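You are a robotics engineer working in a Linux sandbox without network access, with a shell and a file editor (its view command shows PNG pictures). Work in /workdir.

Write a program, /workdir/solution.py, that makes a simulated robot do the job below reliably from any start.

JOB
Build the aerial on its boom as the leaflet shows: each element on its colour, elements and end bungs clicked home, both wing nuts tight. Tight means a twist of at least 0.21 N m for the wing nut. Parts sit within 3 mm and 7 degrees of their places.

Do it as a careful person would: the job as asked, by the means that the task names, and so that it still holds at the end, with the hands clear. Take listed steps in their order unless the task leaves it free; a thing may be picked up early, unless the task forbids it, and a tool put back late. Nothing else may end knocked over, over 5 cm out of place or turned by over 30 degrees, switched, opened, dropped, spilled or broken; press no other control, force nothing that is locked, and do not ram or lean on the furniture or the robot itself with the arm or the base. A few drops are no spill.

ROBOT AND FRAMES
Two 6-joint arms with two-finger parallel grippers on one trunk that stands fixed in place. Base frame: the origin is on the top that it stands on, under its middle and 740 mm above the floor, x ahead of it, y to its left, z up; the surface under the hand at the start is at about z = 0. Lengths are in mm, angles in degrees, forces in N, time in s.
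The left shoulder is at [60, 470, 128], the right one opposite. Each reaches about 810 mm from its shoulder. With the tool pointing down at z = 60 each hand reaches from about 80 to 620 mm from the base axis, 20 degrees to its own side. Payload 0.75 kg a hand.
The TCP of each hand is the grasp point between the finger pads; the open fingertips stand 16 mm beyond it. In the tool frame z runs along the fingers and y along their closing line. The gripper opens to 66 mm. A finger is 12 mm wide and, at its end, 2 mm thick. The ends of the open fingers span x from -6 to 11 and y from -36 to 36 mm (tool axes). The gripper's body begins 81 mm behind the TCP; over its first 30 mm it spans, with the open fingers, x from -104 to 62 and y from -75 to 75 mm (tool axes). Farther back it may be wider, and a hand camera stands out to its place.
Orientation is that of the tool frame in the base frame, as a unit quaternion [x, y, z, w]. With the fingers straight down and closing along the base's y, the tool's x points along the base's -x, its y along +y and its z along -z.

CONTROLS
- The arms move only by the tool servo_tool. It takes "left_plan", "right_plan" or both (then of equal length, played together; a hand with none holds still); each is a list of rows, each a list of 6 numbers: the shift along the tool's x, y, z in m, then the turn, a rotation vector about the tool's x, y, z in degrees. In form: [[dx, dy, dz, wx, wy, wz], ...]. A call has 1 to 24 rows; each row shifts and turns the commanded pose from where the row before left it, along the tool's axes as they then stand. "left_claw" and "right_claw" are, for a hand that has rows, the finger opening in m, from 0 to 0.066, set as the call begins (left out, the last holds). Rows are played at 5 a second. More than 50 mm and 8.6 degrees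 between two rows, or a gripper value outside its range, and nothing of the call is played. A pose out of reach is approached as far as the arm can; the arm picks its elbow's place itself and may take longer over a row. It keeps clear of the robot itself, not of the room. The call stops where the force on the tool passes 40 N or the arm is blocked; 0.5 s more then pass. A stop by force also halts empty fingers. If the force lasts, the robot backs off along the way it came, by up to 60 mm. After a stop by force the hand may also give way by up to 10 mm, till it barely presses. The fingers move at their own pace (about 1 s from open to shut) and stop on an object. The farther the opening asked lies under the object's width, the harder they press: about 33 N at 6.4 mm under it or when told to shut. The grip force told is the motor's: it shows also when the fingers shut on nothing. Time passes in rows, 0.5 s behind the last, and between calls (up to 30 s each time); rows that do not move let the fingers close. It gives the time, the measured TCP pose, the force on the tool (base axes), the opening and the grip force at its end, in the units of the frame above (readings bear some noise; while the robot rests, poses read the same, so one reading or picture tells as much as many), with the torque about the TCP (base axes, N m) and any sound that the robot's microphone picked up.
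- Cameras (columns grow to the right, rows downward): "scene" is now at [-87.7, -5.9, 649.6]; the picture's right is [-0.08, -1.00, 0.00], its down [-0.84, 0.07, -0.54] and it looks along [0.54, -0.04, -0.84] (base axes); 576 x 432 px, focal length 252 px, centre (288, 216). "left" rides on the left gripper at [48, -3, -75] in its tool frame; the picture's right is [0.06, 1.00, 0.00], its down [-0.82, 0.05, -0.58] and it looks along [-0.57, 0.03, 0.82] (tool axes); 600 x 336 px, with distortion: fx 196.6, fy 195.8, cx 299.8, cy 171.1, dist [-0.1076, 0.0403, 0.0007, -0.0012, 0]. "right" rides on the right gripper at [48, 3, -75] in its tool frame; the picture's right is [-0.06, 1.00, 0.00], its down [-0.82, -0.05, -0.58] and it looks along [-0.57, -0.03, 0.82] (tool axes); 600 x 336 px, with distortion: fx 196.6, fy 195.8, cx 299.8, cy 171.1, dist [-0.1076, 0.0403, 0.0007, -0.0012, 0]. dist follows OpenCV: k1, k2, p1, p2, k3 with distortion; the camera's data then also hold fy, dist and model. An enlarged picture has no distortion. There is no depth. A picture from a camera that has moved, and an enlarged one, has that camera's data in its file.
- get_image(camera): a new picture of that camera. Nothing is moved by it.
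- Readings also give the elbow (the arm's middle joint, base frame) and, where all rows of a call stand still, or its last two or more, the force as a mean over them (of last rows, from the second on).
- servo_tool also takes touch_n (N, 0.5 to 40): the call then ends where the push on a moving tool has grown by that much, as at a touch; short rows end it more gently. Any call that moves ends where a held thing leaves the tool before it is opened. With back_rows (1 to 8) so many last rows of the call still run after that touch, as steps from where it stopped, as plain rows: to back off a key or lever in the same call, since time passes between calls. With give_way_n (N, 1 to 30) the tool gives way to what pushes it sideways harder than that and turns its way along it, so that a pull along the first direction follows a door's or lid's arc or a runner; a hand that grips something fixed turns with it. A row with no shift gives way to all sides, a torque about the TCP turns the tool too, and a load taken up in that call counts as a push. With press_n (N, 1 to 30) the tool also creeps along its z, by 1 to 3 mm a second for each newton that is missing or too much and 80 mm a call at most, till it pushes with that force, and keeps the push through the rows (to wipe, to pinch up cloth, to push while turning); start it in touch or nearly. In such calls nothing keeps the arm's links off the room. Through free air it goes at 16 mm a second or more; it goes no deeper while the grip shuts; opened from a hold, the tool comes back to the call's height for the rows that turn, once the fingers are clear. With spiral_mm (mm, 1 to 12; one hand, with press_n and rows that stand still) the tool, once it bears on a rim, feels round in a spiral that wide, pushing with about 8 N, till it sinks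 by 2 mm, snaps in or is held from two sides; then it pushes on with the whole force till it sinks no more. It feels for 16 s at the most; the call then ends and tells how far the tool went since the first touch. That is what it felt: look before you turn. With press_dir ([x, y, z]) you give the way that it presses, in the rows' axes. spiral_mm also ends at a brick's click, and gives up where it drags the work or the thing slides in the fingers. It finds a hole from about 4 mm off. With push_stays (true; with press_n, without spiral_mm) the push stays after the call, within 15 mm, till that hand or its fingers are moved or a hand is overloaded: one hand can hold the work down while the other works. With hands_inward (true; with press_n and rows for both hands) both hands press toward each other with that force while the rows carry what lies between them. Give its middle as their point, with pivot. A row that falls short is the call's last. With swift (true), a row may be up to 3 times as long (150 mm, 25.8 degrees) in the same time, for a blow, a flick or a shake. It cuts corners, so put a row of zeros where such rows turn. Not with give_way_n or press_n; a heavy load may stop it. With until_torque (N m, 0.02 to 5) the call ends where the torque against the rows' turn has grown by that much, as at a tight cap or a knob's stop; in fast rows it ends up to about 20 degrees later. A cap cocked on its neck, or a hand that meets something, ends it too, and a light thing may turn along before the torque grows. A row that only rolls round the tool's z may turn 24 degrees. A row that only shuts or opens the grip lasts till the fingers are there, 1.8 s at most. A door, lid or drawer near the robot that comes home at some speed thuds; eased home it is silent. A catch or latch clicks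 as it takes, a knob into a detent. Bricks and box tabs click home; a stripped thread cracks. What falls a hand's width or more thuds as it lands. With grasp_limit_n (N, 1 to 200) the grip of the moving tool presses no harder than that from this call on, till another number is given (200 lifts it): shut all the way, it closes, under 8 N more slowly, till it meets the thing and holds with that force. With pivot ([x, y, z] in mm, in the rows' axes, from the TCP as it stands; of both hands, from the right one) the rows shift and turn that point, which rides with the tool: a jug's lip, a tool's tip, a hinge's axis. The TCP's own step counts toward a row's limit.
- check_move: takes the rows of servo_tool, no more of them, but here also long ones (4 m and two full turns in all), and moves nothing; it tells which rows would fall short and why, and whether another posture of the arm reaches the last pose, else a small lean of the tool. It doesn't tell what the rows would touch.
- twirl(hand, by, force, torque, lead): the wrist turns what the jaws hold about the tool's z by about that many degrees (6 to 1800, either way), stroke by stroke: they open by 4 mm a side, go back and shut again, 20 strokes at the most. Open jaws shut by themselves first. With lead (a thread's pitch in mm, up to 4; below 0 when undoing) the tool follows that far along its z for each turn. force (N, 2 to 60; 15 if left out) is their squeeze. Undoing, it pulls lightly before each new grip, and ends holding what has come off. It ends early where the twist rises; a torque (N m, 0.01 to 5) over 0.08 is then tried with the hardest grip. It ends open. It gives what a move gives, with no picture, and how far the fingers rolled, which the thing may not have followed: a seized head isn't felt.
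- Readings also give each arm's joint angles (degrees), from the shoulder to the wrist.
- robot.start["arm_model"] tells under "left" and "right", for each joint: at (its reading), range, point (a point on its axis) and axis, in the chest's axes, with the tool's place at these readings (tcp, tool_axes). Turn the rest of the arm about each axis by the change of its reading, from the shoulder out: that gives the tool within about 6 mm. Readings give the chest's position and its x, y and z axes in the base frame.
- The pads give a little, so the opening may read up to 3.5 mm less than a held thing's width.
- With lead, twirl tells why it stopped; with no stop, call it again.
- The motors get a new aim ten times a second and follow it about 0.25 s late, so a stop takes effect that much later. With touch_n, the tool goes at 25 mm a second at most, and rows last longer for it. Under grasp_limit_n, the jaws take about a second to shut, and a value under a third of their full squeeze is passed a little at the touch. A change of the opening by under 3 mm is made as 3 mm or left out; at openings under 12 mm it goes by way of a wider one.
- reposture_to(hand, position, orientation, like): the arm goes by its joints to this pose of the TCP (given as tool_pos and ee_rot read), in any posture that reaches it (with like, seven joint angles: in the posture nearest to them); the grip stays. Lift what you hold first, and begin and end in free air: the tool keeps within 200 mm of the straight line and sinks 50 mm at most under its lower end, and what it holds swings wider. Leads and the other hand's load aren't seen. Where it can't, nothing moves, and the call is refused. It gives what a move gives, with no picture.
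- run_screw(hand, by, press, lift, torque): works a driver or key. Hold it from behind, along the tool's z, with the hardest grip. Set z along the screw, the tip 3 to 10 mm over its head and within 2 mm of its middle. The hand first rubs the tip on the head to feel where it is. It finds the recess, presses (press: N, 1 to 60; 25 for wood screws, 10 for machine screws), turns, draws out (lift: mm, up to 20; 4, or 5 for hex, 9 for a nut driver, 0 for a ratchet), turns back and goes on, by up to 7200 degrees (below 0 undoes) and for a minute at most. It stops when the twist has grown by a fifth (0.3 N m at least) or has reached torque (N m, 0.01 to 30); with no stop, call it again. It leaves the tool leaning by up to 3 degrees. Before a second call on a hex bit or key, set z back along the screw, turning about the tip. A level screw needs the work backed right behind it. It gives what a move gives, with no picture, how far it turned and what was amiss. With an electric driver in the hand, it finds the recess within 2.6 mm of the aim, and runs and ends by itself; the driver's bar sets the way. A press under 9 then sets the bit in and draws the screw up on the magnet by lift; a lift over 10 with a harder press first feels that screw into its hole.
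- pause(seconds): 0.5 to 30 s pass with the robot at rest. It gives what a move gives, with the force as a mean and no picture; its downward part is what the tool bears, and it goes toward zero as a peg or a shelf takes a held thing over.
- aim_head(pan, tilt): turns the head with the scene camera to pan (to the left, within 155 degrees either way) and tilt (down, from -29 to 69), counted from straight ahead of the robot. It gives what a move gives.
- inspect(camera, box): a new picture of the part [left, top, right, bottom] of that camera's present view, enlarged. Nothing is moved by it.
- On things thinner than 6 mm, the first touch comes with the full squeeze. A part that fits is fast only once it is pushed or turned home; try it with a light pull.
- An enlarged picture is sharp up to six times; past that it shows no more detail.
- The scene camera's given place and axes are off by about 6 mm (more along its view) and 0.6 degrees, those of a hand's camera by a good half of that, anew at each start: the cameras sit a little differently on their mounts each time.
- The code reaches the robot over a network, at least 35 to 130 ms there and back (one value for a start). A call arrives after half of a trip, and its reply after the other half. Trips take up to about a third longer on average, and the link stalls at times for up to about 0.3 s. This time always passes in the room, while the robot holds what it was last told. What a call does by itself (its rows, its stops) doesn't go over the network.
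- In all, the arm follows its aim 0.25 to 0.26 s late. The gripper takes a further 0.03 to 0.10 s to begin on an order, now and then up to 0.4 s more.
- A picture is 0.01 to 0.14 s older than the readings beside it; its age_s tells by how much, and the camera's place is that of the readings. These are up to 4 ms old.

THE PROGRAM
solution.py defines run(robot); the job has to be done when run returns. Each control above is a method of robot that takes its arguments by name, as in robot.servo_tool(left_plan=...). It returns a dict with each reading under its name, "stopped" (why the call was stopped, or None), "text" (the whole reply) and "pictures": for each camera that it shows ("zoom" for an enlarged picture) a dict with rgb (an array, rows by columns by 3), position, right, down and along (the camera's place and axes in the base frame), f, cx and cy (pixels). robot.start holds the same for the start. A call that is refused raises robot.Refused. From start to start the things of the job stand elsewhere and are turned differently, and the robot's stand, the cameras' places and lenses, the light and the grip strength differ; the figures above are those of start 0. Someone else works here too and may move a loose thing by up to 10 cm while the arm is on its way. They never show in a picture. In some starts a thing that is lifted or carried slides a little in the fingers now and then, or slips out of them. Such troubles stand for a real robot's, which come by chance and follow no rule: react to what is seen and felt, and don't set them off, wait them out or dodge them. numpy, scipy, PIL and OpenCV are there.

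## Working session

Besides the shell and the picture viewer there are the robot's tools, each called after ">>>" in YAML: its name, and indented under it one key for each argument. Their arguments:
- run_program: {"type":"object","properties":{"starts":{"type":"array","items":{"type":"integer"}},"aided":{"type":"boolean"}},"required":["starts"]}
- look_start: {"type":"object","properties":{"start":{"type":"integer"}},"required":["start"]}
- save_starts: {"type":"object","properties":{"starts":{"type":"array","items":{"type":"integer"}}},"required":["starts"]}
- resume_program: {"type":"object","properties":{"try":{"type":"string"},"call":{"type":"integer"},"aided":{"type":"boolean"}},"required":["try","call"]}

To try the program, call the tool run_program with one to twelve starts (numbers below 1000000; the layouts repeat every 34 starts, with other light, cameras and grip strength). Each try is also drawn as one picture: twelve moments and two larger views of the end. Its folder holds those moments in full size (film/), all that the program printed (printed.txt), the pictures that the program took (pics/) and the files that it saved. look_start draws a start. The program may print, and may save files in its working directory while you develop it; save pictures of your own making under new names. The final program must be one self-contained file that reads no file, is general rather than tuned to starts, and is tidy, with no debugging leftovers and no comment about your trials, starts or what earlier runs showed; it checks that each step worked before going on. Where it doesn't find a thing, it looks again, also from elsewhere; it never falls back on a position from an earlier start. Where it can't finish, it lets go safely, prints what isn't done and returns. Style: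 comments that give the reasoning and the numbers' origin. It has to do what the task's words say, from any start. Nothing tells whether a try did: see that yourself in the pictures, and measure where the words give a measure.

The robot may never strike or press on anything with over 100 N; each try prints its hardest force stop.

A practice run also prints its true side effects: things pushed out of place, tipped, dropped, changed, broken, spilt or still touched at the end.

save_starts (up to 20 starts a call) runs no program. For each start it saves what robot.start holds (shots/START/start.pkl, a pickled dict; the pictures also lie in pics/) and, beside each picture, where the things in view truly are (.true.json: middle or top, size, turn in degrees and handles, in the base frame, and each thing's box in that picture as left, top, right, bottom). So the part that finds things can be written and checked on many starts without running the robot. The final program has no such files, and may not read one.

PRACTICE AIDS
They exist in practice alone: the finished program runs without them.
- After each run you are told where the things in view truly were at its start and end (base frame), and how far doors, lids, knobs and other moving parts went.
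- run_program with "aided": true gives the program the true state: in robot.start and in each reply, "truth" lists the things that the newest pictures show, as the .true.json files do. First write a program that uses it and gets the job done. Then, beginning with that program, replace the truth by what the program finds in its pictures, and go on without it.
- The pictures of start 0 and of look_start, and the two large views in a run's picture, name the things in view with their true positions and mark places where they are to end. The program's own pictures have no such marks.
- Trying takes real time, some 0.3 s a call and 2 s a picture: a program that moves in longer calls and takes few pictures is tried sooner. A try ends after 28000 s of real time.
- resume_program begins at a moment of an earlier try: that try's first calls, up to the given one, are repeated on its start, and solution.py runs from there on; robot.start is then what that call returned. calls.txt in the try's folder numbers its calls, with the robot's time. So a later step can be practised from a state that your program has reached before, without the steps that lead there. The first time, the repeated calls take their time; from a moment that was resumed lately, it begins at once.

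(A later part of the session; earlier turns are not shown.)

```bash
cd /workdir && cat src/80_fit.py src/85_nuts.py
```

```text
# ---------------------------------------------------------------------------------------------
# Fitting the parts to the boom, which lies loose in its cradle and slides along it at 1 N
# ---------------------------------------------------------------------------------------------

# Places tried for a hole that has 0.8 mm of play on its stud, in three rounds.
PECKS = [[0 * Z, *ring(0 * Z, UP, 1.2, 6)], [0 * Z, *ring(0 * Z, UP, 1.6, 8)], ring(0 * Z, UP, 2.6, 12)]
PUSHES = (4, 10, 15, 20, 24, 27, 30)        # N; push fits go home at 5 to about 25


class Fitter(Bench):

    def slide_boom(self, way):
        self.boom.pose = self.boom.pose @ shift(x=way)
        for part in self.parts:
            if part.seat is not None:
                part.pose = self.boom.pose @ part.seat

    def way_to_middle(self, most):
        """The shift, of `most` mm at most, toward the middle of the boom's play. The cradle's
        posts are in the way of the reflector's foot from -7 mm on, of the white element from 11."""
        slid = (inv(self.cradle.pose) @ self.boom.pose)[0, 3]
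        return np.clip(2 - slid, -most, most) * self.boom.pose[:3, 0]

    def aerial(self, parts):
        return joined([(self.boom.shape, np.eye(4))] + [(part.shape, part.seat) for part in parts])

    def see_boom(self, arm, point, reach=8, needed=True):
        """The boom's pose as this hand sees it round a point of it, true to 0.3 mm there.

        The mounted parts hide much of it, so they help to find it; but as some of them have
        play, the last fit is of the boom alone."""
        guess = self.boom.pose
        view = arm.picture_of(carry(guess, point + box(70 + 2 * reach, 50, (-20, 10))))
        near = [part for part in self.parts
                if part.seat is not None and abs(part.seat[0, 3] - point[0]) < 120]

        def fit_from(shape, start, deviations, reaches):
            lever = leverage(guess[:3, :3] @ (shape.middle - point))
            spread = lever @ local_spread(guess, deviations) @ lever.T
            return refine([view], shape, start, start, spread, reaches)

        self.hide_behind(view, arm, self.boom, *near)
        aerial = self.aerial(near)
        fit = best(fit_from(aerial, guess @ shift(x, y), (3, 3, 1, .5, .4, .5), (12, 6, 3))
                   for x in range(-reach, reach + 1, 2) for y in (-1.5, 1.5))
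        print('  aerial', round(fit.support, 2), carry(inv(guess) @ fit.pose, point) - point, gap(guess, fit.pose)[3:]) #DBG
        if fit.support < CHANCE:
            if needed:
                raise Trouble("the boom can't be made out")
            return guess
        view.blockers += [(part.shape, fit.pose @ part.seat, 0.5) for part in near]
        fit = fit_from(self.boom.shape, fit.pose, (.7, .7, .5, .3, .3, .3), (4, 3))
        debug_view(view, [(self.boom.shape, fit.pose)], 'boom %.2f' % fit.support); print('  boom', round(fit.support, 2), carry(inv(guess) @ fit.pose, point) - point, gap(guess, fit.pose)[3:]) #DBG
        if fit.support < CHANCE and not needed:
            return guess
        self.slide_boom((carry(inv(guess) @ fit.pose, point) - point)[0])
        return fit.pose

    def see_stud(self, arm, tip, rough):
        """The boom's pose as the tip of a stud alone gives it, true to 0.2 mm: the holes round it
        have play. Its height stays as calibrated, since that is what the camera tells worst."""
        stud = Shape([stud_solid(tip[0], tip[2])])
        guess = shift(*(carry(rough, tip) - carry(self.boom.pose, tip))[:2]) @ self.boom.pose
        view = arm.picture_of(carry(guess, tip + box(24, 24, (-10, 0))))
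        self.hide_behind(view, arm, self.boom)
        fit = locate([view], stud, [guess], 8, (2, 2, .01, .01, .01, .01), keep=3, restarts=0)
        debug_view(view, [(stud, fit.pose)], 'stud %.2f' % fit.support); print('  stud', round(fit.support, 2), gap(guess, fit.pose)[:3]) #DBG
        if fit.support < CHANCE:
            raise Trouble("the stud can't be made out")
        self.slide_boom((inv(self.boom.pose) @ fit.pose)[0, 3])
        return fit.pose

    def see_seated(self, arm, part, place):
        view = arm.picture_of(carry(place, box(80, 80, (-5, 25))))
        self.hide_behind(view, arm, part)
        fit = locate([view], part.shape, [place], 8, (3, 3, 3, 2, 2, 4))
        debug_view(view, [(part.shape, fit.pose)], 'seat %.2f' % fit.support); print('  seat', part.name, round(fit.support, 2), gap(place, fit.pose)) #DBG
        return fit

    def stations(self, part, seat, grip):
        """The tool's poses on the last of the way to a seat. A peg or stud is sighted from 32 mm
        to one side, where the part does not hide it and the camera looks nearly straight down."""
        tool = self.boom.pose @ seat @ inv(grip)
        if part.home.tip is None:
            inward = self.boom.pose[:3, :3] @ seat[:3, 2]
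            return [shift(*-22 * inward + 6 * Z) @ tool, tool]
        over = raised(tool, part.home.tip + 9 - seat[2, 3])
        return [shift(*tool[:3, :2] @ (-32, 8) * (1, 1, 0)) @ over, over, tool]

    def seat_for(self, arm, part, grip, things):
        """The seat that this arm reaches most easily with this grip among `things`, or None."""
        things = [thing for thing in things if thing not in (part, self.boom, self.cradle)]
        tall = Obstacles(things, above=62)      # the fingers work over all that is lower
        loose = Obstacles([thing for thing in things if thing.seat is None])
        width, easiest, most = abs(carry(grip, part.shape.solids[0])[:, 1]).max() * 2, None, 3
        for seat in part.home.seats:
            tools = self.stations(part, seat, grip)
            ease = min(leeway(arm.joints_for(np.array(tools))).min(), 30)
            if ease > most and tools[0][2, 2] < -0.85 and all(
                    tall.arm_clear(arm, tool, width + 10, 4) and loose.clear(part.shape, tool @ grip, 6)
                    for tool in tools):
                easiest, most = seat, ease
        if easiest is not None and part.home.tip is None:
            return easiest if self.boom_hold(self.other(arm), easiest[0, 3], things) else None
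        return easiest

    def sight(self, arm, seat):
        """Carries the held part over its peg or stud; gives the seat's pose in the base frame."""
        tip = np.array([seat[0, 3], 0, arm.held.home.tip])
        boom = self.see_boom(arm, tip, needed=not arm.held.on_stud)
        if arm.held.on_stud:
            boom = self.see_stud(arm, tip, boom)
        for under in self.on_top(tip[2]):
            # The bare boom bears out up to 0.4 of such a part's edges, the part itself over 0.55.
            if self.see_seated(arm, under, boom @ under.seat).support < 0.46:
                raise Trouble("the %s is no longer on its stud" % under.name)
        arm.move(raised(boom @ seat, tip[2] + 9 - seat[2, 3]) @ inv(arm.grip), 8.0)
        return boom @ seat

    def approach(self, arm):
        """Brings the held part to the first station of a seat, and gives that seat. If the part
        has swung in the fingers on the way, the seat and the station are chosen anew."""
        part = arm.held
        for _ in range(3):
            seat = self.seat_for(arm, part, arm.grip, self.things.values())
            if seat is None:
                break
            station = self.stations(part, seat, arm.grip)[0]
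            distance, angle = apart(arm.pose, station)
            if distance < 45 and angle < 25:
                arm.move(station, 8.0)
            else:
                self.travel(arm, station)
            if not self.check_grip(arm):
                break
            if apart(station, self.stations(part, seat, arm.grip)[0])[1] < 6:
                return seat
        raise Trouble("the %s can't be mounted as it is held" % part.name)

    @staticmethod
    def short_of(arm, place):
        """How far the held part still has to go down."""
        return (arm.pose @ arm.grip)[2, 3] - place[2, 3]

    def clip_on(self, arm, seat, _):
        """An element's legs meet the boom 9 mm over its seat and its peg 4 mm over it. If it
        stays that high, more force would only drive it up between the fingers."""
        if carry(seat @ inv(arm.grip), FINGERTIPS)[2] < BOOM_TOP + 1:
            raise Trouble("the %s sits too deep in the fingers" % arm.held.name)
        place = self.sight(arm, seat)
        tool = place @ inv(arm.grip)
        arm.move(raised(tool, 12), 4.0)
        arm.settle(raised(tool, 12), 0.5, 1.2)
        arm.move(tool, 2.0)
        for force in PUSHES:
            high = self.short_of(arm, place) > (7 if force < 20 else 3.5)
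            if arm.clicked or arm.reply["stopped"] or force > 4 and high:
                break
            arm.push(tool, -force * Z)
            print('  push', force, gap(tool, arm.pose), arm.force, arm.clicked) #DBG
        ease(arm)
        arm.relieve()
        return arm.clicked

    def peck(self, arm, place, entry, offsets):
        """Lowers the held part from just over its stud's tip, which it meets `entry` above its
        place, till it has gone 4 mm past that. Gives the place at which it did, or None."""
        for tried in (shift(*offset) @ place for offset in offsets):
            tool = tried @ inv(arm.grip)
            arm.move(raised(tool, entry + 3), 4.0)
            arm.settle(raised(tool, entry + 3), 0.45, 1.2)
            arm.move(raised(tool, entry - 7), 2.0)
            print('  peck', (tried - place)[:2, 3], gap(tool, arm.pose), 'past entry', round(entry - gap(tool, arm.pose)[2], 1), arm.force) #DBG
            if self.short_of(arm, place) > entry - 4 and arm.force[2] < 10:
                arm.push(raised(tool, entry - 7), -3 * Z)       # only the joints may have stuck
                ease(arm)
                print('   push', gap(tool, arm.pose), arm.force) #DBG
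            if self.short_of(arm, place) < entry - 4:
                return tried
            arm.relieve()
        return None

    def slip_on(self, arm, seat, attempt):
        """Lowers a part over a stud, and presses it down with 4 N."""
        entry = arm.held.home.tip - arm.held.home.roof - seat[2, 3]
        place = self.peck(arm, self.sight(arm, seat), entry, PECKS[attempt])
        grip = arm.grip
        if place is None or not self.check_grip(arm):
            return False
        # The hand also sinks where the part has only slid or tipped in the fingers.
        if apart(grip, arm.grip)[0] > 3 or grip[:3, 2] @ arm.grip[:3, 2] < np.cos(np.radians(10)):
            return False
        if arm.held.name == "reflector":        # it draws the boom along by the stud
            way = self.way_to_middle(20)
            arm.move(shift(*way) @ arm.pose, 2.0)
            self.slide_boom(way @ self.boom.pose[:3, 0])
            place = shift(*way) @ place
            print('  centred', way, gap(place @ inv(grip), arm.pose), arm.force) #DBG
        # From here the stud guides the part, so the hand goes straight down from where it is.
        tool = place @ inv(grip)
        while self.short_of(arm, place) > 4 and arm.force[2] < 15:
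            arm.move(raised(tool, max(0, self.short_of(arm, place) - 14)), 3.0)
            print('  down', gap(tool, arm.pose), arm.force) #DBG
        arm.relieve()
        arm.push(tool, -4 * Z)
        print('  push', gap(tool, arm.pose), arm.force) #DBG
        down = self.short_of(arm, place) < 3
        ease(arm)
        return down

    def boom_hold(self, arm, busy, things):
        """A hold on the boom from above, well away from the other hand's work at x = `busy`."""
        obstacles = Obstacles([thing for thing in things if thing not in (self.boom, self.cradle)])
        choice = [hold for x in (120, 150, 95, 30, 0, 180, -30)
                  for hold in holds((-np.sign(busy) * x, 0, 33), Y, -Z, 15, leans=(15, -15))]
        for hold in sorted(choice, key=lambda hold: hold.use == "free"):
            tool = self.boom.pose @ hold.tool
            if leeway(arm.joints_for(tool)) > 8 and obstacles.can_take(arm, tool, hold, 6):
                return hold
        return None

    def hold_boom(self, arm, busy):
        hold = self.boom_hold(arm, busy, [thing for thing in self.things.values()
                                          if thing is not self.other(arm).held])
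        if hold is None:
            raise Trouble("the %s hand can't get at the boom" % arm.side)
        self.travel(arm, self.boom.pose @ hold.tool @ shift(z=-30), opening=15 + PLAY)
        tool = self.see_boom(arm, carry(hold.tool, FINGERTIPS) + 12 * Z) @ hold.tool
        arm.move(tool, 8.0)
        arm.settle(tool, 0.5, 1.5)
        arm.open_to(0)
        if not 10 < arm.opening < 18:
            raise Trouble("the %s hand missed the boom" % arm.side)

    def plug_in(self, arm, seat, _):
        """The helper holds the boom against the push. The spigot is 10 mm long."""
        helper, inward = self.other(arm), self.boom.pose[:3, :3] @ seat[:3, 2]
        end = np.array([np.sign(seat[0, 3]) * BOOM_END, 0, BOOM_AXIS])
        self.hold_boom(helper, end[0])
        arm.note(helper.reply)
        for back in (20, 13):
            tool = self.see_boom(arm, end, 8 if back > 15 else 0) @ seat @ inv(arm.grip)
            arm.move(shift(*-back * inward) @ tool, 4.0)
            arm.settle(shift(*-back * inward) @ tool, 0.5, 0.6)
        arm.move(shift(*-5 * inward) @ tool, 1.5)
        print('  in', gap(tool, arm.pose)) #DBG
        helper.note(arm.reply)
        brace = helper.pose
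        for force in PUSHES:
            entered = (gap(arm.pose, tool) + gap(brace, helper.pose))[:3] @ inward < 8.5
            if arm.clicked or arm.reply["stopped"] or force > 15 and not entered:
                break
            strain({arm: arm.aim_for(tool, force * inward),
                    helper: helper.aim_for(brace, -force * inward - 2 * Z)})
            print('  push', force, gap(tool, arm.pose), gap(brace, helper.pose), arm.force, helper.force, arm.clicked) #DBG
        ease(arm, helper)
        arm.relieve()
        helper.note(arm.reply)
        self.slide_boom(gap(brace, helper.pose)[:3] @ self.boom.pose[:3, 0])
        if not arm.clicked:
            arm.move(shift(*-20 * inward) @ tool, 4.0)
        helper.open_to(15 + PLAY)
        helper.move(helper.pose @ shift(z=-LOOK_BACK), 10.0)
        arm.note(helper.reply)
        return arm.clicked

    def mount(self, arm):
        part = arm.held
        fitting = (self.slip_on if part.on_stud else
                   self.plug_in if part.home.tip is None else self.clip_on)
        arm.clicked = False
        for attempt in range(len(PECKS)):
            seat = self.approach(arm)
            if fitting(arm, seat, attempt):
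                self.let_go(arm, 30)
                return self.check_seat(arm, part, seat)
            self.lift_off(arm)
        raise Trouble("the %s does not go home" % part.name)

    def lift_off(self, arm):
        """Draws the held part straight up off any peg or stud."""
        arm.relieve()
        part, pose = arm.held, inv(self.boom.pose) @ arm.pose @ arm.grip
        if part.home.tip is not None and abs(pose[1, 3]) < 30 and pose[2, 3] < part.home.tip + 5:
            arm.move(raised(arm.pose, part.home.tip + 10 - pose[2, 3]), 4.0)

    def check_seat(self, arm, part, seat):
        """Sees the part and the boom from the same place, so that the arm's errors drop out.

        What has clicked is home, and a wing nut sits askew till it is turned. Any other part is
        either round its stud or, to be beside it, 15 mm away at least. Depth is what the camera
        tells worst, and no part can sit too low, so only a part that sits high is off."""
        part.seat = seat
        self.slide_boom(0)
        point = np.array([np.clip(seat[0, 3], -BOOM_END, BOOM_END), 0, BOOM_TOP])
        for _ in range(2):
            place = self.see_boom(arm, point, 4, needed=False) @ seat
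            if arm.clicked or "nut" in part.name:
                return
            fit = self.see_seated(arm, part, place)
            miss = gap(place, fit.pose)
            if (fit.support > SEEN and np.hypot(*miss[:2]) < 7 and -8 < miss[2] < 3
                    and np.linalg.norm(miss[3:]) < 7):
                return
            arm.move(arm.pose @ shift(z=-30), 10.0)
        part.lose()
        if fit.support > SEEN:
            self.take_back(arm, part, fit.pose)
        raise Trouble("the %s is not in its place" % part.name)

    def take_back(self, arm, part, pose):
        """Takes a part again, in the grip that has just let it go."""
        tool = pose @ inv(arm.grip)
        arm.move(tool, 6.0)
        arm.settle(tool, 0.8, 1.0)
        arm.open_to(0)
        arm.held, part.pose = part, pose


# ---------------------------------------------------------------------------------------------
# Wing nuts: the fingertips, one each side of the boss, push the wings round like a fork
# ---------------------------------------------------------------------------------------------

FORK = 19.0             # the opening: 2.7 mm clear of the boss on each side
STROKE = 160.0          # the wrist rolls from this far one way to as far the other
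# The twist grows by 0.009 N m a degree once the nut is down. The reading holds 0.03 N m of the
# wrist's friction and 0.04 of noise, so twice the 0.21 that is asked leaves no doubt.
SNUG, TIGHT = 0.12, 0.42


class Fork:
    """A hand that rolls about the axis of its last joint, round a nut on its stud. The other
    joints stay at rest meanwhile, so their friction holds the hand in place.

    Beside the reflector's upright there is no room for that unless the hand leans away."""

    def __init__(self, arm, nut, lean):
        self.arm, self.nut, self.axis = arm, nut, turn(*lean) @ DOWN
        self.offset = np.zeros(3)       # from the nut's axis; the boom follows the fork
        # The lowest corner of a fingertip, 13.6 mm out, stays 2.5 mm over the nut's foot.
        self.depth = 11 - 2.5 - 13.6 * np.sin(np.radians(np.linalg.norm(lean))) - FINGERTIPS[2]
        self.axis = self.axis @ turn(z=-arm.joints_for(self.pose(0))[5])

    def pose(self, roll, back=0.0):
        """`roll` is the wrist's angle. The hand's axis crosses the nut's at the wings' middle."""
        return (shift(*carry(self.nut.pose, 11 * Z) + self.offset) @ self.axis @ turn(z=roll)
                @ shift(z=self.depth - back) @ nudge(np.eye(4), self.arm.errors[12:]))

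    def fits(self, obstacles):
        return all(obstacles.arm_clear(self.arm, self.pose(roll, back), FORK + 5, 2)
                   for roll in np.linspace(-STROKE, STROKE, 17) for back in (0, 25))

    def entry(self):
        """The first roll at which the fingers come down between the wings."""
        wings = (inv(self.pose(0)) @ self.nut.pose)[:2, 0]
        return (np.degrees(np.arctan2(wings[1], wings[0])) + STROKE) % 180 - STROKE

    def roll_to(self, end, step, **options):
        """Gives why it was stopped, if it was."""
        angle = end - self.arm.joints[5]
        count = int(abs(angle) / step) + 1
        stopped = self.arm.play([STILL[:5] + [float(angle / count)]] * count + [STILL], **options)
        if stopped and "force" in stopped:
            raise Trouble(stopped)
        return stopped or ""

    def twist(self):
        reply = self.arm.note(self.arm.robot.pause(seconds=0.5))
        return abs(self.arm.pose[:3, 2] @ reply[self.arm.side + "_torque"])

    def squeeze_tight(self):
        """A loose fork rides up over the wings at 0.3 N m; shut on the boss it does not. The
        middle of the fingers goes on the nut's axis now, so that both wings bear alike."""
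        arm = self.arm
        arm.open_to(0)
        while arm.joints[5] < STROKE:
            before = arm.joints[5]
            arm.move(self.pose(before + 6) @ shift(-FINGERTIPS[0]), 2.0)
            print('   twist', arm.joints[5].round(), round(self.twist(), 2), arm.opening, arm.force, gap(self.pose(arm.joints[5]) @ shift(-2.3), arm.pose)) #DBG
            if self.twist() > TIGHT and self.twist() > TIGHT - 0.03:
                return True
            if arm.joints[5] < before + 1:
                break
        return False

    def withdraw(self):
        """Comes off the wings first, lest they lift the boom by their friction."""
        self.roll_to(self.arm.joints[5] - 20, 10.0)
        self.arm.move(self.pose(self.arm.joints[5], 25), 8.0)


class Screwer(Fitter):

    def fork_for(self, nut):
        """The most upright fork that has room, by the nearer arm if it can."""
        obstacles = self.obstacles(nut, self.boom, above=nut.pose[2, 3] + 4)
        arms = sorted(self.arms, key=lambda arm: apart(arm.shoulder, nut.pose)[0])
        for lean, arm, bearing in itertools.product((0, 12, 16, 20, 25), arms, (0, 30, -30, 180)):
            about = (self.boom.pose @ turn(z=bearing))[:3, 1]
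            fork = Fork(arm, nut, -lean * about)
            if np.isfinite(fork.axis).all() and fork.fits(obstacles):
                print('  fork', arm.side, lean, bearing) #DBG
                return fork
        raise Trouble("no hand has room to turn the %s" % nut.name)

    def see_nut(self, arm, nut):
        """A nut on its stud shows how its wings stand, and where the boom has slid to."""
        for _ in range(2):
            view = arm.picture_of(carry(nut.pose, box(56, 56, (-5, 25))))
            self.hide_behind(view, arm, nut, self.boom)
            fit = locate([view], nut.shape, [nut.pose @ turn(z=yaw) for yaw in range(0, 180, 12)], 8,
                         (3, 3, 2, 0.5, 0.5, 8), keep=6)
            debug_view(view, [(nut.shape, fit.pose)], 'nut %.2f' % fit.support); print('  nut %.2f' % fit.support, carry(inv(self.boom.pose), fit.pose[:3, 3]), 'yaw %.0f' % np.degrees(np.arctan2(fit.pose[1, 0], fit.pose[0, 0]))) #DBG
            if fit.support > SEEN:
                self.slide_boom((inv(self.boom.pose) @ fit.pose)[0, 3] - nut.seat[0, 3])
                nut.pose = fit.pose
                return
            arm.move(arm.pose @ shift(z=-20), 8.0)
        nut.lose()
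        raise Trouble("the %s is not on its stud" % nut.name)

    def tighten(self, nut):
        """Half a turn a stroke; a nut has about six turns to go."""
        fork = self.fork_for(nut)
        arm = fork.arm
        self.call_on(arm)
        self.travel(arm, fork.pose(0, 45), opening=FORK + 4)
        arm.move(fork.pose(0, 25), 8.0)
        for _ in range(26):
            self.see_nut(arm, nut)
            fork.offset = self.way_to_middle(5) / 5
            entry = fork.entry()
            fork.roll_to(entry, 23.0, opening=FORK)
            for back in (18, 0):
                arm.move(fork.pose(entry, back), 6.0)
                arm.settle(fork.pose(entry, back), 1.0, 1.2 + back / 10)
            snug = "torque" in fork.roll_to(STROKE, 8.0, until_torque=SNUG)
            print('  stroke', round(entry), arm.joints[5].round(), snug, gap(fork.pose(arm.joints[5]), arm.pose)) #DBG
            tight = snug and fork.squeeze_tight()
            if snug:
                arm.open_to(FORK + 4)
            fork.withdraw()
            if tight:
                return self.see_nut(arm, nut)
        raise Trouble("the %s does not come tight" % nut.name)
```

```bash
cd /workdir && cat src/90_job.py src/70_bench.py
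```

```text
# ---------------------------------------------------------------------------------------------
# The job: look, choose the next move, make it, and look again
# ---------------------------------------------------------------------------------------------

HEAD_AIMS = ((-8, 58), (15, 52), (-30, 52))     # the first takes in all that the arms reach
ELBOW_ROOM = Kind(Shape([(rod((0, 0, 0), (0, 0, 30), 60), "")]), spacing=8.0)


class Builder(Screwer):

    # --- finding things ---

    def find_bench(self):
        for arm in self.arms:
            self.park(arm)
        leaflet = self.things["leaflet"]
        for aim in HEAD_AIMS:
            self.head.aim(*aim)
            views = [self.head.picture_of(patch) for patch in PATCHES]
            self.boom.pose = self.cradle.pose = find_boom(self.head, views, self.stand)
            leaflet.pose = find_leaflet(self.head, leaflet)
            if self.boom.pose is not None and leaflet.pose is not None:
                break
        else:
            raise Trouble("the boom and the leaflet are not to be found")
        self.seek(self.head, views)
        for arm in self.arms:
            self.calibrate(arm)
        if self.missing():
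            self.look_round()

    def missing(self):
        return [part for part in self.parts if part.pose is None]

    def seek(self, camera, views):
        search(camera, views, self.missing(), self.things.values())

    def behind_others(self, view, *but):
        view = copy.copy(view)
        view.blockers = [(ROBOT_FEET, np.eye(4), 0.0)] + [
            (thing.shape, thing.pose, 2.0) for thing in self.things.values()
            if thing not in but and thing.pose is not None]
        return view

    def see_slide(self):
        """A mishap can slide the boom farther than a hand looks for it. For a small slide the
        hands' own measure is the better one."""
        mounted = [part for part in self.parts if part.seat is not None]
        view = self.head.picture_of(carry(self.boom.pose, box(560, 130, (0, 90))))
        view, aerial = self.behind_others(view, self.boom, *mounted), self.aerial(mounted)
        spread = local_spread(self.boom.pose, (2, .7, .7, .1, .1, .1))
        fit = best(refine([view], aerial, guess, guess, spread, (3, 2))
                   for guess in (self.boom.pose @ shift(x) for x in range(-18, 19, 3)))
        way = (inv(self.boom.pose) @ fit.pose)[0, 3]
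        debug_view(view, [(aerial, fit.pose)], 'slide %.2f' % fit.support); print('  slide', round(fit.support, 2), gap(self.boom.pose, fit.pose), round((inv(self.cradle.pose) @ self.boom.pose)[0, 3], 1)) #DBG
        if fit.support > SEEN and abs(way) > 3:
            self.slide_boom(way)

    def support_on_stud(self, part):
        """How well the scene camera bears out that a part is on its stud."""
        place = self.boom.pose @ part.home.seats[0]
        view = self.head.picture_of(carry(place, box(*zip(part.shape.low - 15, part.shape.high + 15))))
        fit = locate([self.behind_others(view, part)], part.shape, [place], 6, (3, 3, 3, 1, 1, 2))
        debug_view(view, [(part.shape, fit.pose)], 'on stud %.2f' % fit.support); print('  on stud', part.name, round(fit.support, 2), gap(place, fit.pose)) #DBG
        return fit.support

    def is_gone(self, part, views):
        """A part on the table is known by its colour, one on a stud by its edges."""
        if part.seat is not None:
            return part in self.on_top(part.home.tip) and self.support_on_stud(part) < CHANCE
        share = painted_share([self.behind_others(view, part) for view in views], part, part.pose)
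        return share is not None and share < 0.3

    def survey(self):
        """Anything loose may have been moved meanwhile: what is gone is searched for."""
        for arm in self.arms:
            self.park(arm)
        self.see_slide()
        views = [self.head.picture_of(patch) for patch in PATCHES]
        for view in views:
            view.masks = paint_masks(view)
        lost = set(self.missing())
        for part in self.parts:
            if part in lost:                    # a hand may have failed to see it on its stud
                seat = part.home.seats[0]
                if (part.on_stud and "nut" not in part.name and part is self.undone()[0]
                        and part.last_seen is not None and part.last_seen[2] > BOOM_AXIS
                        and self.support_on_stud(part) > 0.55):
                    part.pose, part.seat, part.fallen = self.boom.pose @ seat, seat, False
            elif self.is_gone(part, views):
                print('  gone', part.name) #DBG
                part.lose()
        self.seek(self.head, views)
        if set(self.missing()) - lost:
            self.look_round()

    def look_round(self):
        """The hands look where the scene camera can't: behind the boom and the robot's feet."""
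        behind = self.boom.pose[0, 3] - 10
        for x, y, yaw in ((behind, 110, 0), (260, 470, 180), (behind, 400, 0), (130, 130, 0)):
            for arm in self.arms[::-1]:
                tool = shift(x, y * arm.sign, 200) @ turn(z=yaw) @ DOWN
                tool = next((tool @ turn(z=roll) for roll in (0, 20, -20)
                             if leeway(arm.joints_for(tool @ turn(z=roll))) > 0), None)
                if not self.missing() or tool is None:
                    continue
                self.call_on(arm)
                path = self.way_to(arm, tool)
                if path is not None:
                    arm.run_path(path, opening=66)
                    view = arm.picture([110, 0, 490, 213])
                    self.hide_behind(view, arm, *self.things.values())
                    self.seek(arm, [view])

    def look_closely(self, part):
        """The scene camera may be wrong by some mm, or about the way a small part lies."""
        height = max(110, carry(part.pose, part.shape.corners)[:, 2].max() + 45)
        tools = [shift(*part.middle[:2], height) @ turn(z=yaw) @ DOWN @ turn(y=lean)
                 for lean in (0, 25) for yaw in range(0, 360, 45)]
        for arm, tool in sorted(itertools.product(self.arms, tools),
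                                key=lambda pair: -min(leeway(pair[0].joints_for(pair[1])), 10)):
            if self.way_to(arm, tool) is not None:
                self.call_on(arm)
                self.travel(arm, tool, opening=66)
                if not self.spot(arm, part, 18):
                    part.lose(mirage=True)
                return

    def find(self, part):
        """Looks again, then from elsewhere, and at last also where it seemed to be in vain."""
        self.survey()
        if part.pose is None:
            self.look_round()
        if part.pose is None:
            part.mirages = []
            self.survey()
        if part.pose is not None and part.fallen:
            self.look_closely(part)
        if part.pose is None:
            raise Trouble("the %s is not to be found" % part.name)

    # --- choosing a move ---

    def built(self, parts):
        """Stand-ins for these parts as they will be once they are mounted."""
        ghosts = [Thing(part.name, part.kind) for part in parts if part.seat is None]
        for ghost in ghosts:
            ghost.seat = self.things[ghost.name].home.seats[0]
            ghost.pose = self.boom.pose @ ghost.seat
        return ghosts

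    def trapped(self, part):
        """Whether the parts that come before this one would keep the hands from it."""
        ghosts = self.built(self.parts[:self.parts.index(part)])
        if Obstacles(ghosts).tree.query(part.middle)[0] > part.shape.radius + 120:
            return False
        fixed = [thing for thing in self.things.values() if thing.seat is not None or not thing.home]
        route = Route(self.arms, part, Obstacles(fixed + ghosts), 6)
        return not any(route.liftable(*taking) for taking in route.takings()
                       if route.grips[taking[0]][1].use != "drag")

    def move_of(self, part, making_way_for=None, without=()):
        """The next move of a part toward its seat, or aside if it is making way for another."""
        things = [thing for thing in self.things.values() if thing is not part and thing not in without]
        later, among = None, things
        if making_way_for is not None:
            ghosts = self.built(self.parts[:self.parts.index(part)])
            among = [thing for thing in things if thing.seat is not None or not thing.home]
            later = Obstacles(things + ghosts + self.elbow_room(making_way_for))
        for margin in (5, 2):
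            move = Route(self.arms, part, Obstacles(things), margin, later).next_move(
                self.boom.pose @ part.home.seats[0],
                lambda arm, grip: self.seat_for(arm, part, grip, among) is not None)
            if move is not None:
                return move
        return None

    @staticmethod
    def elbow_room(part):
        """A stand-in for the space that a hand needs round a part."""
        room = Thing("room", ELBOW_ROOM)
        room.pose = shift(*part.middle[:2])
        return [room]

    def next_move(self, part, making_way_for=None, waiting=()):
        """Gives a part and its move: this part, or else the loose one that is in its way."""
        move = self.move_of(part, making_way_for)
        if move is not None:
            return part, move
        places = np.array([part.middle, carry(self.boom.pose @ part.home.seats[0], part.shape.middle)])
        others = [other for other in self.parts if other.seat is None and other.pose is not None
                  and other is not part]
        room = {other: other.shape.distance(carry(inv(other.pose), places)).min() for other in others}
        others = sorted((other for other in others if room[other] < part.shape.radius + 150), key=room.get)
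        for count, other in enumerate(others):
            if other not in waiting and self.move_of(part, making_way_for, others[:count + 1]):
                return self.next_move(other, part, (*waiting, part))
        raise Trouble("no hand can get at the %s" % part.name)

    def choose(self, part):
        """Parts that would be trapped are put aside first, while they can still be reached."""
        if part.home.tip is not None:
            for other in self.parts[self.parts.index(part) + 1:]:
                if other.pose is not None and other.seat is None and self.trapped(other):
                    try:
                        return self.next_move(other, other)
                    except Trouble:
                        pass                # there may be room for it when more is mounted
        try:
            return self.next_move(part)
        except Trouble:
            for other in self.parts:
                other.tries.clear()
            self.look_closely(part)
            raise

    # --- making it ---

    def recover(self):
        """Draws the hands back from whatever they were at, and puts down what they hold."""
        ease(*self.arms)
        for arm in self.arms:
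            arm.note(self.robot.pause(seconds=0.5))
            arm.relieve()
            if arm.held is not None and arm.empty:
                arm.held.pose = arm.pose @ arm.grip
                arm.held.lose()
                arm.held = None
            if arm.held is not None:
                self.lift_off(arm)
            elif arm.pose[2, 3] < 130:
                arm.open_to(arm.opening + 8)
                arm.move(arm.pose @ shift(z=-30), 8.0)
        for arm in self.arms:
            part = arm.held
            if part is not None:
                self.check_grip(arm)
                part.pose = arm.pose @ arm.grip
                place = Route(self.arms, part, self.obstacles(), 2).place_for_held(arm)
                if place is None:
                    raise Trouble("there is no room to put the %s down" % part.name)
                self.put_down(arm, place)

    def undone(self):
        return [part for part in self.parts if not part.done]

    def advance(self, part):
        """Makes the next move toward fitting a part, unless an earlier one has come off."""
        if part.seat is None:
            self.find(part)
            if part is not self.undone()[0] or part.seat is not None:
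                return
            moved, move = self.choose(part)
            print('MOVE', self.robot.n, moved.name, move.arm.side, [h is move.hold for h in moved.kind.holds].index(True), move.hold.use, moved.middle.round(), 'mount' if move.put is None else move.put[:2, 3].round()) #DBG
            self.take(move, moved)
            if move.put is not None:
                if move.arm.held is not None:
                    self.put_down(move.arm, move.put)
                return
            self.mount(move.arm)
        if "nut" in part.name:
            self.tighten(part)
        part.done = True

    def build(self):
        """Each part may take 30 moves, and 9 of them may go wrong. A ValueError is a pose that
        has no solution."""
        moves, troubles, upset = collections.Counter(), collections.Counter(), False
        while self.undone():
            part = self.undone()[0]
            moves[part] += 1
            if moves[part] > 30 or troubles[part] > 9:
                raise Trouble("the %s can't be fitted" % part.name)
            if troubles[part] > DEBUG_TROUBLES: raise Trouble('debug limit') #DBG
            try:
                if upset:
                    self.recover()
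                upset = False
                save_state(self, self.robot) #DBG
                self.advance(part)
            except (Trouble, self.robot.Refused, ValueError) as trouble:
                print("Trying again:", trouble)
                if not isinstance(trouble, Trouble): __import__('traceback').print_exc(file=__import__('sys').stdout) #DBG
                troubles[part] += 1
                upset = True

    def finish(self):
        """Leaves the hands empty and clear."""
        for step in (self.recover, *(functools.partial(self.park, arm) for arm in self.arms)):
            try:
                step()
            except (Trouble, self.robot.Refused, ValueError) as trouble:
                print("While clearing away:", trouble)


def run(robot):
    robot = Spy(robot) #DBG
    builder = load_state(robot, RESUME) if RESUME else Builder(robot) #DBG
    #REAL builder = Builder(robot)
    try:
        if not RESUME: builder.find_bench() #DBG
        #REAL builder.find_bench()
        builder.build()
    except (Trouble, robot.Refused, ValueError) as trouble:
        print("Stopped:", trouble)
    builder.finish()
    save_state(builder, robot) #DBG
    left = [part.name for part in builder.undone()]
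    print("Not done: " + ", ".join(left) if left else "The aerial is built.")


# ---------------------------------------------------------------------------------------------
# The bench: what lies where, and how a hand looks at, takes and carries it
# ---------------------------------------------------------------------------------------------

SEEN = 0.38             # a hand's pictures bear out over 0.45 of a part's edges where it is


def leverage(offset):
    """Turns a small step of a body at one point into its step at a point `offset` from there."""
    lever = np.eye(6)
    lever[:3, 3:] = -np.radians(np.cross(np.eye(3), offset))
    return lever


def local_spread(pose, deviations):
    """Six deviations along and about a pose's own axes, as a covariance in base axes."""
    axes = np.kron(np.eye(2), pose[:3, :3])
    return axes @ np.diag(np.square(deviations)) @ axes.T


def locate_held(view, part, pose):
    """The fingers centre and square a part, but it may slide or swing between them, and a wing
    nut may rock and spin too. The wider search is made only if the narrower one leaves doubt."""
    tips, rock = view.tool @ shift(*FINGERTIPS - 5 * Z), max(1.5, part.kind.roll / 2)
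    spread = local_spread(view.tool, (3, 1, 3, rock, 4, rock))
    fit = refine([view], part.shape, pose, pose, spread, (20, 10, 5, 3))
    slight = [angle * Y for angle in (0, 6, -6, 12, -12, 20, -20)]
    wide = [angle * Y for angle in range(-80, 81, 10)]
    if part.kind.roll:
        slight += [12 * X, -12 * X] + [angle * Z for angle in (12, -12, 24, -24)]
        wide += itertools.product((-12, 0, 12), (-20, 0, 20), (-45, -30, -15, 15, 30, 45))
    for swings, reach in ((slight, 9), (wide, 22)):
        other = locate([view], part.shape, [tips @ turn(*swing) @ inv(tips) @ pose
                                            for swing in swings], (1.5, reach), spread, keep=6)
        if beats(other, fit, 0.05 + apart(pose, other.pose)[1] / 300):
            fit = other
        distance, angle = apart(pose, fit.pose)
        if fit.support > 0.6 and distance < 3 and angle < 4:
            break
    return fit


class Bench:
    def __init__(self, robot):
        self.robot, self.things = robot, all_things()
        self.arms, self.head = [Arm(robot, side) for side in ("left", "right")], Head(robot)
        self.parts = [thing for thing in self.things.values() if thing.home]
        self.boom, self.cradle = self.things["boom"], self.things["cradle"]
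        self.stand = joined([(self.boom.shape, np.eye(4)), (self.cradle.shape, np.eye(4))])

    def obstacles(self, *but, **options):
        but += tuple(arm.held for arm in self.arms)
        return Obstacles([thing for thing in self.things.values() if thing not in but], **options)

    def on_top(self, tip):
        """The topmost part on the stud with this tip, which can be taken off unless it is a nut."""
        stack = [part for part in self.parts
                 if part.on_stud and part.seat is not None and part.home.tip == tip]
        return [part for part in stack[-1:] if "nut" not in part.name]

    def other(self, arm):
        return self.arms[arm is self.arms[0]]

    # --- moving about ---

    def way_to(self, arm, goal, margins=(18, 10, 4), opening=0):
        """Joint angles that go up, over and down to `goal`, no higher than they must: what slips
        then falls less. Near the leaflet, the turning is done nearer to the robot."""
        obstacles, start = self.obstacles(), arm.pose
        opening = max(arm.opening, opening)

        def over(pose, height):
            """The pose at a height, drawn toward the shoulder if it is out of reach there."""
            inward = (arm.shoulder - pose)[:3, 3] * (1, 1, 0)
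            for share in np.arange(0, 0.3, 0.02):
                via = raised(shift(*share * inward) @ pose, max(0, height - pose[2, 3]))
                if leeway(arm.joints_for(via)) > -2:
                    break
            return via

        def free(path, margin):
            if leeway(np.array(path)).min() < -4:
                return False
            halfway = [(a + b) / 2 for a, b in zip(path, path[1:])]
            for tool in map(arm.pose_at, path + halfway):
                if not (obstacles.arm_clear(arm, tool, opening, margin, margin, strict=False)
                        and (arm.held is None
                             or obstacles.clear(arm.held.shape, tool @ arm.grip, margin, margin))):
                    return False
            return True

        for margin, back, height in itertools.product(margins, (0, 70, 140), range(60, 341, 35)):
            stops = [over(pose, height) for pose in (start, shift(-back) @ start,
                                                     shift(-back) @ goal, goal)]
            ends = arm.joints_for(np.array(stops))
            if np.isfinite(ends).all():
                across = [ends[0]] + [joints for a, b in zip(ends, ends[1:]) if (a != b).any()
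                                      for joints in arm.sweep(a, b)]
                rise, fall = arm.line(start, stops[0]), arm.line(stops[-1], goal)
                if free(across, margin) and free(rise[1:] + [ends[0]], 0.5) and free(fall, 0.5):
                    return rise + across[1:] + fall
        return None

    def travel(self, arm, goal, **options):
        path = self.way_to(arm, goal, opening=options.get("opening", 0))
        if path is None:
            raise Trouble("no clear way for the %s hand" % arm.side)
        arm.run_path(path, **options)

    def park(self, arm):
        """Out of the other arm's way and of the scene camera's view."""
        parked = shift(250, 470 * arm.sign, 300) @ DOWN
        if apart(arm.pose, parked)[0] > 40:
            self.travel(arm, parked)

    def call_on(self, arm):
        self.park(self.other(arm))
        arm.note(self.robot.pause(seconds=0.5))

    # --- looking with a hand ---

    def hide_behind(self, view, arm, *but):
        """Tells a view what may stand in front of the things it is to find."""
        view.blockers = [(Shape(finger_solids(arm.opening)), view.tool, 1.5)]
        for thing in self.things.values():
            pose = view.tool @ arm.grip if thing is arm.held else thing.pose
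            if thing not in but and pose is not None:
                distance = thing.shape.distance(carry(inv(pose), [view.eye, view.tool[:3, 3]]))
                if distance.min() < 150:
                    view.blockers.append((thing.shape, pose, 1.5 if thing.seat is None else 0.5))

    def calibrate(self, arm):
        """Finds the arm's errors from views of the boom, which stays the frame of reference.

        One wrist joint is usually off by 3 to 5 degrees and the shoulder by up to 10 mm; once
        these are known, the readings hold to about 1 mm and 0.3 degrees."""
        stiffness = np.diag(1 / np.square([1, 1, 1, 3, 3, 3, 9, 9, 4, .4, .4, .1, 1, 1, 1, .3, .3, .3]))
        stand = self.stand

        def rates(joints):
            pose = arm.pose_at(joints)
            return np.array([gap(pose, arm.pose_at(joints, arm.errors + 0.01 * step)) / 0.01
                             for step in np.eye(18)]).T

        def measure(view, search):
            """The tool's true pose as this view tells it, and the weight of that."""
            view.tool = arm.pose_at(view.joints)
            view.frame = view.tool @ arm.mount
            self.hide_behind(view, arm, self.boom, self.cradle)
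            about = shift(*view.tool[:3, 3])
            if search:
                fit = locate([view], stand, [about @ turn(z=yaw) @ inv(about) @ self.boom.pose
                                             for yaw in np.arange(-6, 6.1, 1.5)],
                             20, (10, 10, 10, 3, 3, 3))
            else:
                fit = refine([view], stand, self.boom.pose, self.boom.pose, (4, 4, 4, 1, 1, 1))
            if not search: debug_view(view, [(stand, fit.pose)], 'calib %.2f' % fit.support) #DBG
            lever = leverage(carry(fit.pose, stand.middle) - about[:3, 3])
            scatter = np.linalg.inv(lever.T @ fit.weight @ lever + 1e-6 * np.eye(6))
            weight = np.linalg.inv(scatter + np.diag([.4, .4, .4, .15, .15, .15]) ** 2)
            return view.joints, self.boom.pose @ inv(fit.pose) @ view.tool, weight * (fit.support > 0.4)

        def solve(sightings):
            for round_ in range(6):
                normal, pull = stiffness.copy(), -stiffness @ arm.errors
                for joints, tool, weight in sightings:
                    miss, rate = gap(arm.pose_at(joints), tool), rates(joints)
                    weight = weight / (1 + (round_ > 0) * miss @ weight @ miss / 15)
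                    normal += rate.T @ weight @ rate
                    pull += rate.T @ weight @ miss
                arm.errors = arm.errors + np.linalg.solve(normal, pull)

        self.call_on(arm)
        obstacles, stations = self.obstacles(), []
        for x, yaw, lean in itertools.product(range(-220, 221, 55), range(0, 360, 45), (0, 35, -35)):
            tool = self.boom.pose @ shift(x, 0, BOOM_TOP) @ turn(z=yaw) @ DOWN @ turn(y=lean)
            tool = tool @ shift(-15, 0, -85)
            joints = arm.joints_for(tool)
            if leeway(joints) > 8 and obstacles.arm_clear(arm, tool, 66, 25, 70):
                stations.append((tool, rates(joints) / np.array([[1, 1, 1, .3, .3, .3]]).T))
        known, views, sightings = stiffness.copy(), [], []
        for count in range(7):
            # Each next station is the one that tells most about what is still unknown.
            stations.sort(key=lambda s: -np.linalg.slogdet(known + s[1].T @ s[1])[1])
            for tool, rate in stations:
                path = self.way_to(arm, tool, margins=(22,))
                if path is not None:
                    break
            else:
                raise Trouble("the %s hand can't get over the boom" % arm.side)
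            known += rate.T @ rate
            arm.run_path(path)
            if count == 0:
                arm.calibrate_mount()
            views.append(arm.picture([130, 10, 470, 200]))
            sightings.append(measure(views[-1], True))
            solve(sightings)
        sightings = [measure(view, False) for view in views]
        solve(sightings)
        print('calib', arm.side, arm.errors, [gap(arm.pose_at(j), t).round(1) for j, t, w in sightings], [bool(w.any()) for j,t,w in sightings]) #DBG
        if sum(weight.any() for _, _, weight in sightings) < 4:
            raise Trouble("the %s hand can't make out the boom" % arm.side)

    def spot(self, arm, part, reach=12.0):
        """Finds a part on the table in this hand's picture and keeps its pose; False if it can't."""
        low, high = np.maximum(part.shape.low, -45), np.minimum(part.shape.high, 90)
        view = arm.picture_of(carry(part.pose, box(*zip(low - reach, high + reach))))
        self.hide_behind(view, arm, part)
        fit = locate([view], part.shape, [part.pose], reach, part.spread)
        if fit.support < 0.6:
            other = recognise(view, part, carry(part.pose, part.kind.core.mean(0)), reach)
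            fit = other if beats(other, fit, 0.2) else fit
        debug_view(view, [(part.shape, fit.pose)], 'spot %s %.2f' % (part.name, fit.support)); print('  spot', part.name, round(fit.support, 2), gap(part.pose, part.kind.nearest(fit.pose, part.pose))) #DBG
        if fit.support > SEEN:
            part.pose = part.kind.nearest(fit.pose, part.pose)
        return fit.support > SEEN

    def check_grip(self, arm):
        """Finds the held part in the fingers; False if it can't be made out. In a shadow, chance
        edges behind it may fit as well as it does, so a wide swing has to show more clearly."""
        part = arm.held
        if arm.empty:
            raise Trouble("the %s has slipped out" % part.name)
        view = arm.picture_of(carry(arm.pose, box(70, 70, (-25, 45))))
        self.hide_behind(view, arm, part)
        fit = locate_held(view, part, view.tool @ arm.grip)
        debug_view(view, [(part.shape, fit.pose)], 'grip %s %.2f' % (part.name, fit.support)); print('  grip', part.name, round(fit.support, 2), gap(arm.grip, inv(view.tool) @ fit.pose), arm.opening) #DBG
        seen = fit.support > (SEEN if apart(view.tool @ arm.grip, fit.pose)[1] < 15 else 0.5)
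        if seen:
            arm.grip = inv(view.tool) @ fit.pose
        return seen

    # --- taking and putting down ---

    def take(self, move, part):
        arm, hold = move.arm, move.hold
        part.pose, way = move.taken, hold.tool
        part.tries[arm, id(hold)] += 1
        self.call_on(arm)
        self.travel(arm, part.pose @ way @ shift(z=-LOOK_BACK), opening=hold.width + PLAY)
        for back in (20, 0):
            if not self.spot(arm, part, 18 if back else 4):
                part.lose(mirage=True)
                raise Trouble("the %s is not where it was" % part.name)
            moved, turned = apart(move.taken, part.pose)
            if moved > 25 or turned > 12 + part.kind.roll:
                raise Trouble("the %s lies otherwise than it seemed" % part.name)
            goal = raised(part.pose @ way, headroom(part.pose @ way, arm.opening)) @ shift(z=-back)
            arm.move(goal, 8.0)
            arm.settle(goal, 1.5 if back else 0.8, 3.0 if back else 1.0)
        arm.open_to(hold.width - 3 if hold.use == "drag" else 0)
        print('  closed', arm.opening, hold.width, gap(goal, arm.pose)) #DBG
        if not hold.width - 5 < arm.opening < hold.width + 3:
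            arm.open_to(hold.width + PLAY)
            arm.move(arm.pose @ shift(z=-LOOK_BACK))
            raise Trouble("the fingers missed the %s" % part.name)
        tool, obstacles = arm.pose, self.obstacles(part)
        arm.held, arm.grip, arm.width = part, inv(way), arm.opening
        ways = obstacles.ways_out(part, hold.use != "drag")
        way = obstacles.way_out(arm, tool, hold.width, itertools.islice(ways, 40))
        if way is None:
            self.let_go(arm)
            raise Trouble("the %s is hemmed in" % part.name)
        try:
            arm.run_path([arm.joints_for(motion @ tool) for motion in way])
        finally:
            if hold.use == "drag":
                self.let_go(arm)
        part.tries.clear()
        part.mirages, part.fallen = [], False
        if arm.held is not None:
            self.check_grip(arm)

    def let_go(self, arm, back=LOOK_BACK):
        part, arm.held = arm.held, None
        part.pose = arm.pose @ arm.grip
        arm.open_to(arm.opening + 10)
        arm.move(arm.pose @ shift(z=-back), 10.0)

    def put_down(self, arm, place):
        part = arm.held
        self.travel(arm, raised(place, 45) @ inv(arm.grip))
        self.check_grip(arm)
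        tool = place @ inv(arm.grip)
        tool = raised(tool, max(1.0, headroom(tool, arm.opening + 10)))
        arm.move(tool, 8.0)
        arm.settle(tool, 2.0, 1.2, strict=False)
        self.let_go(arm)
        part.pose = place
        self.spot(arm, part)
```

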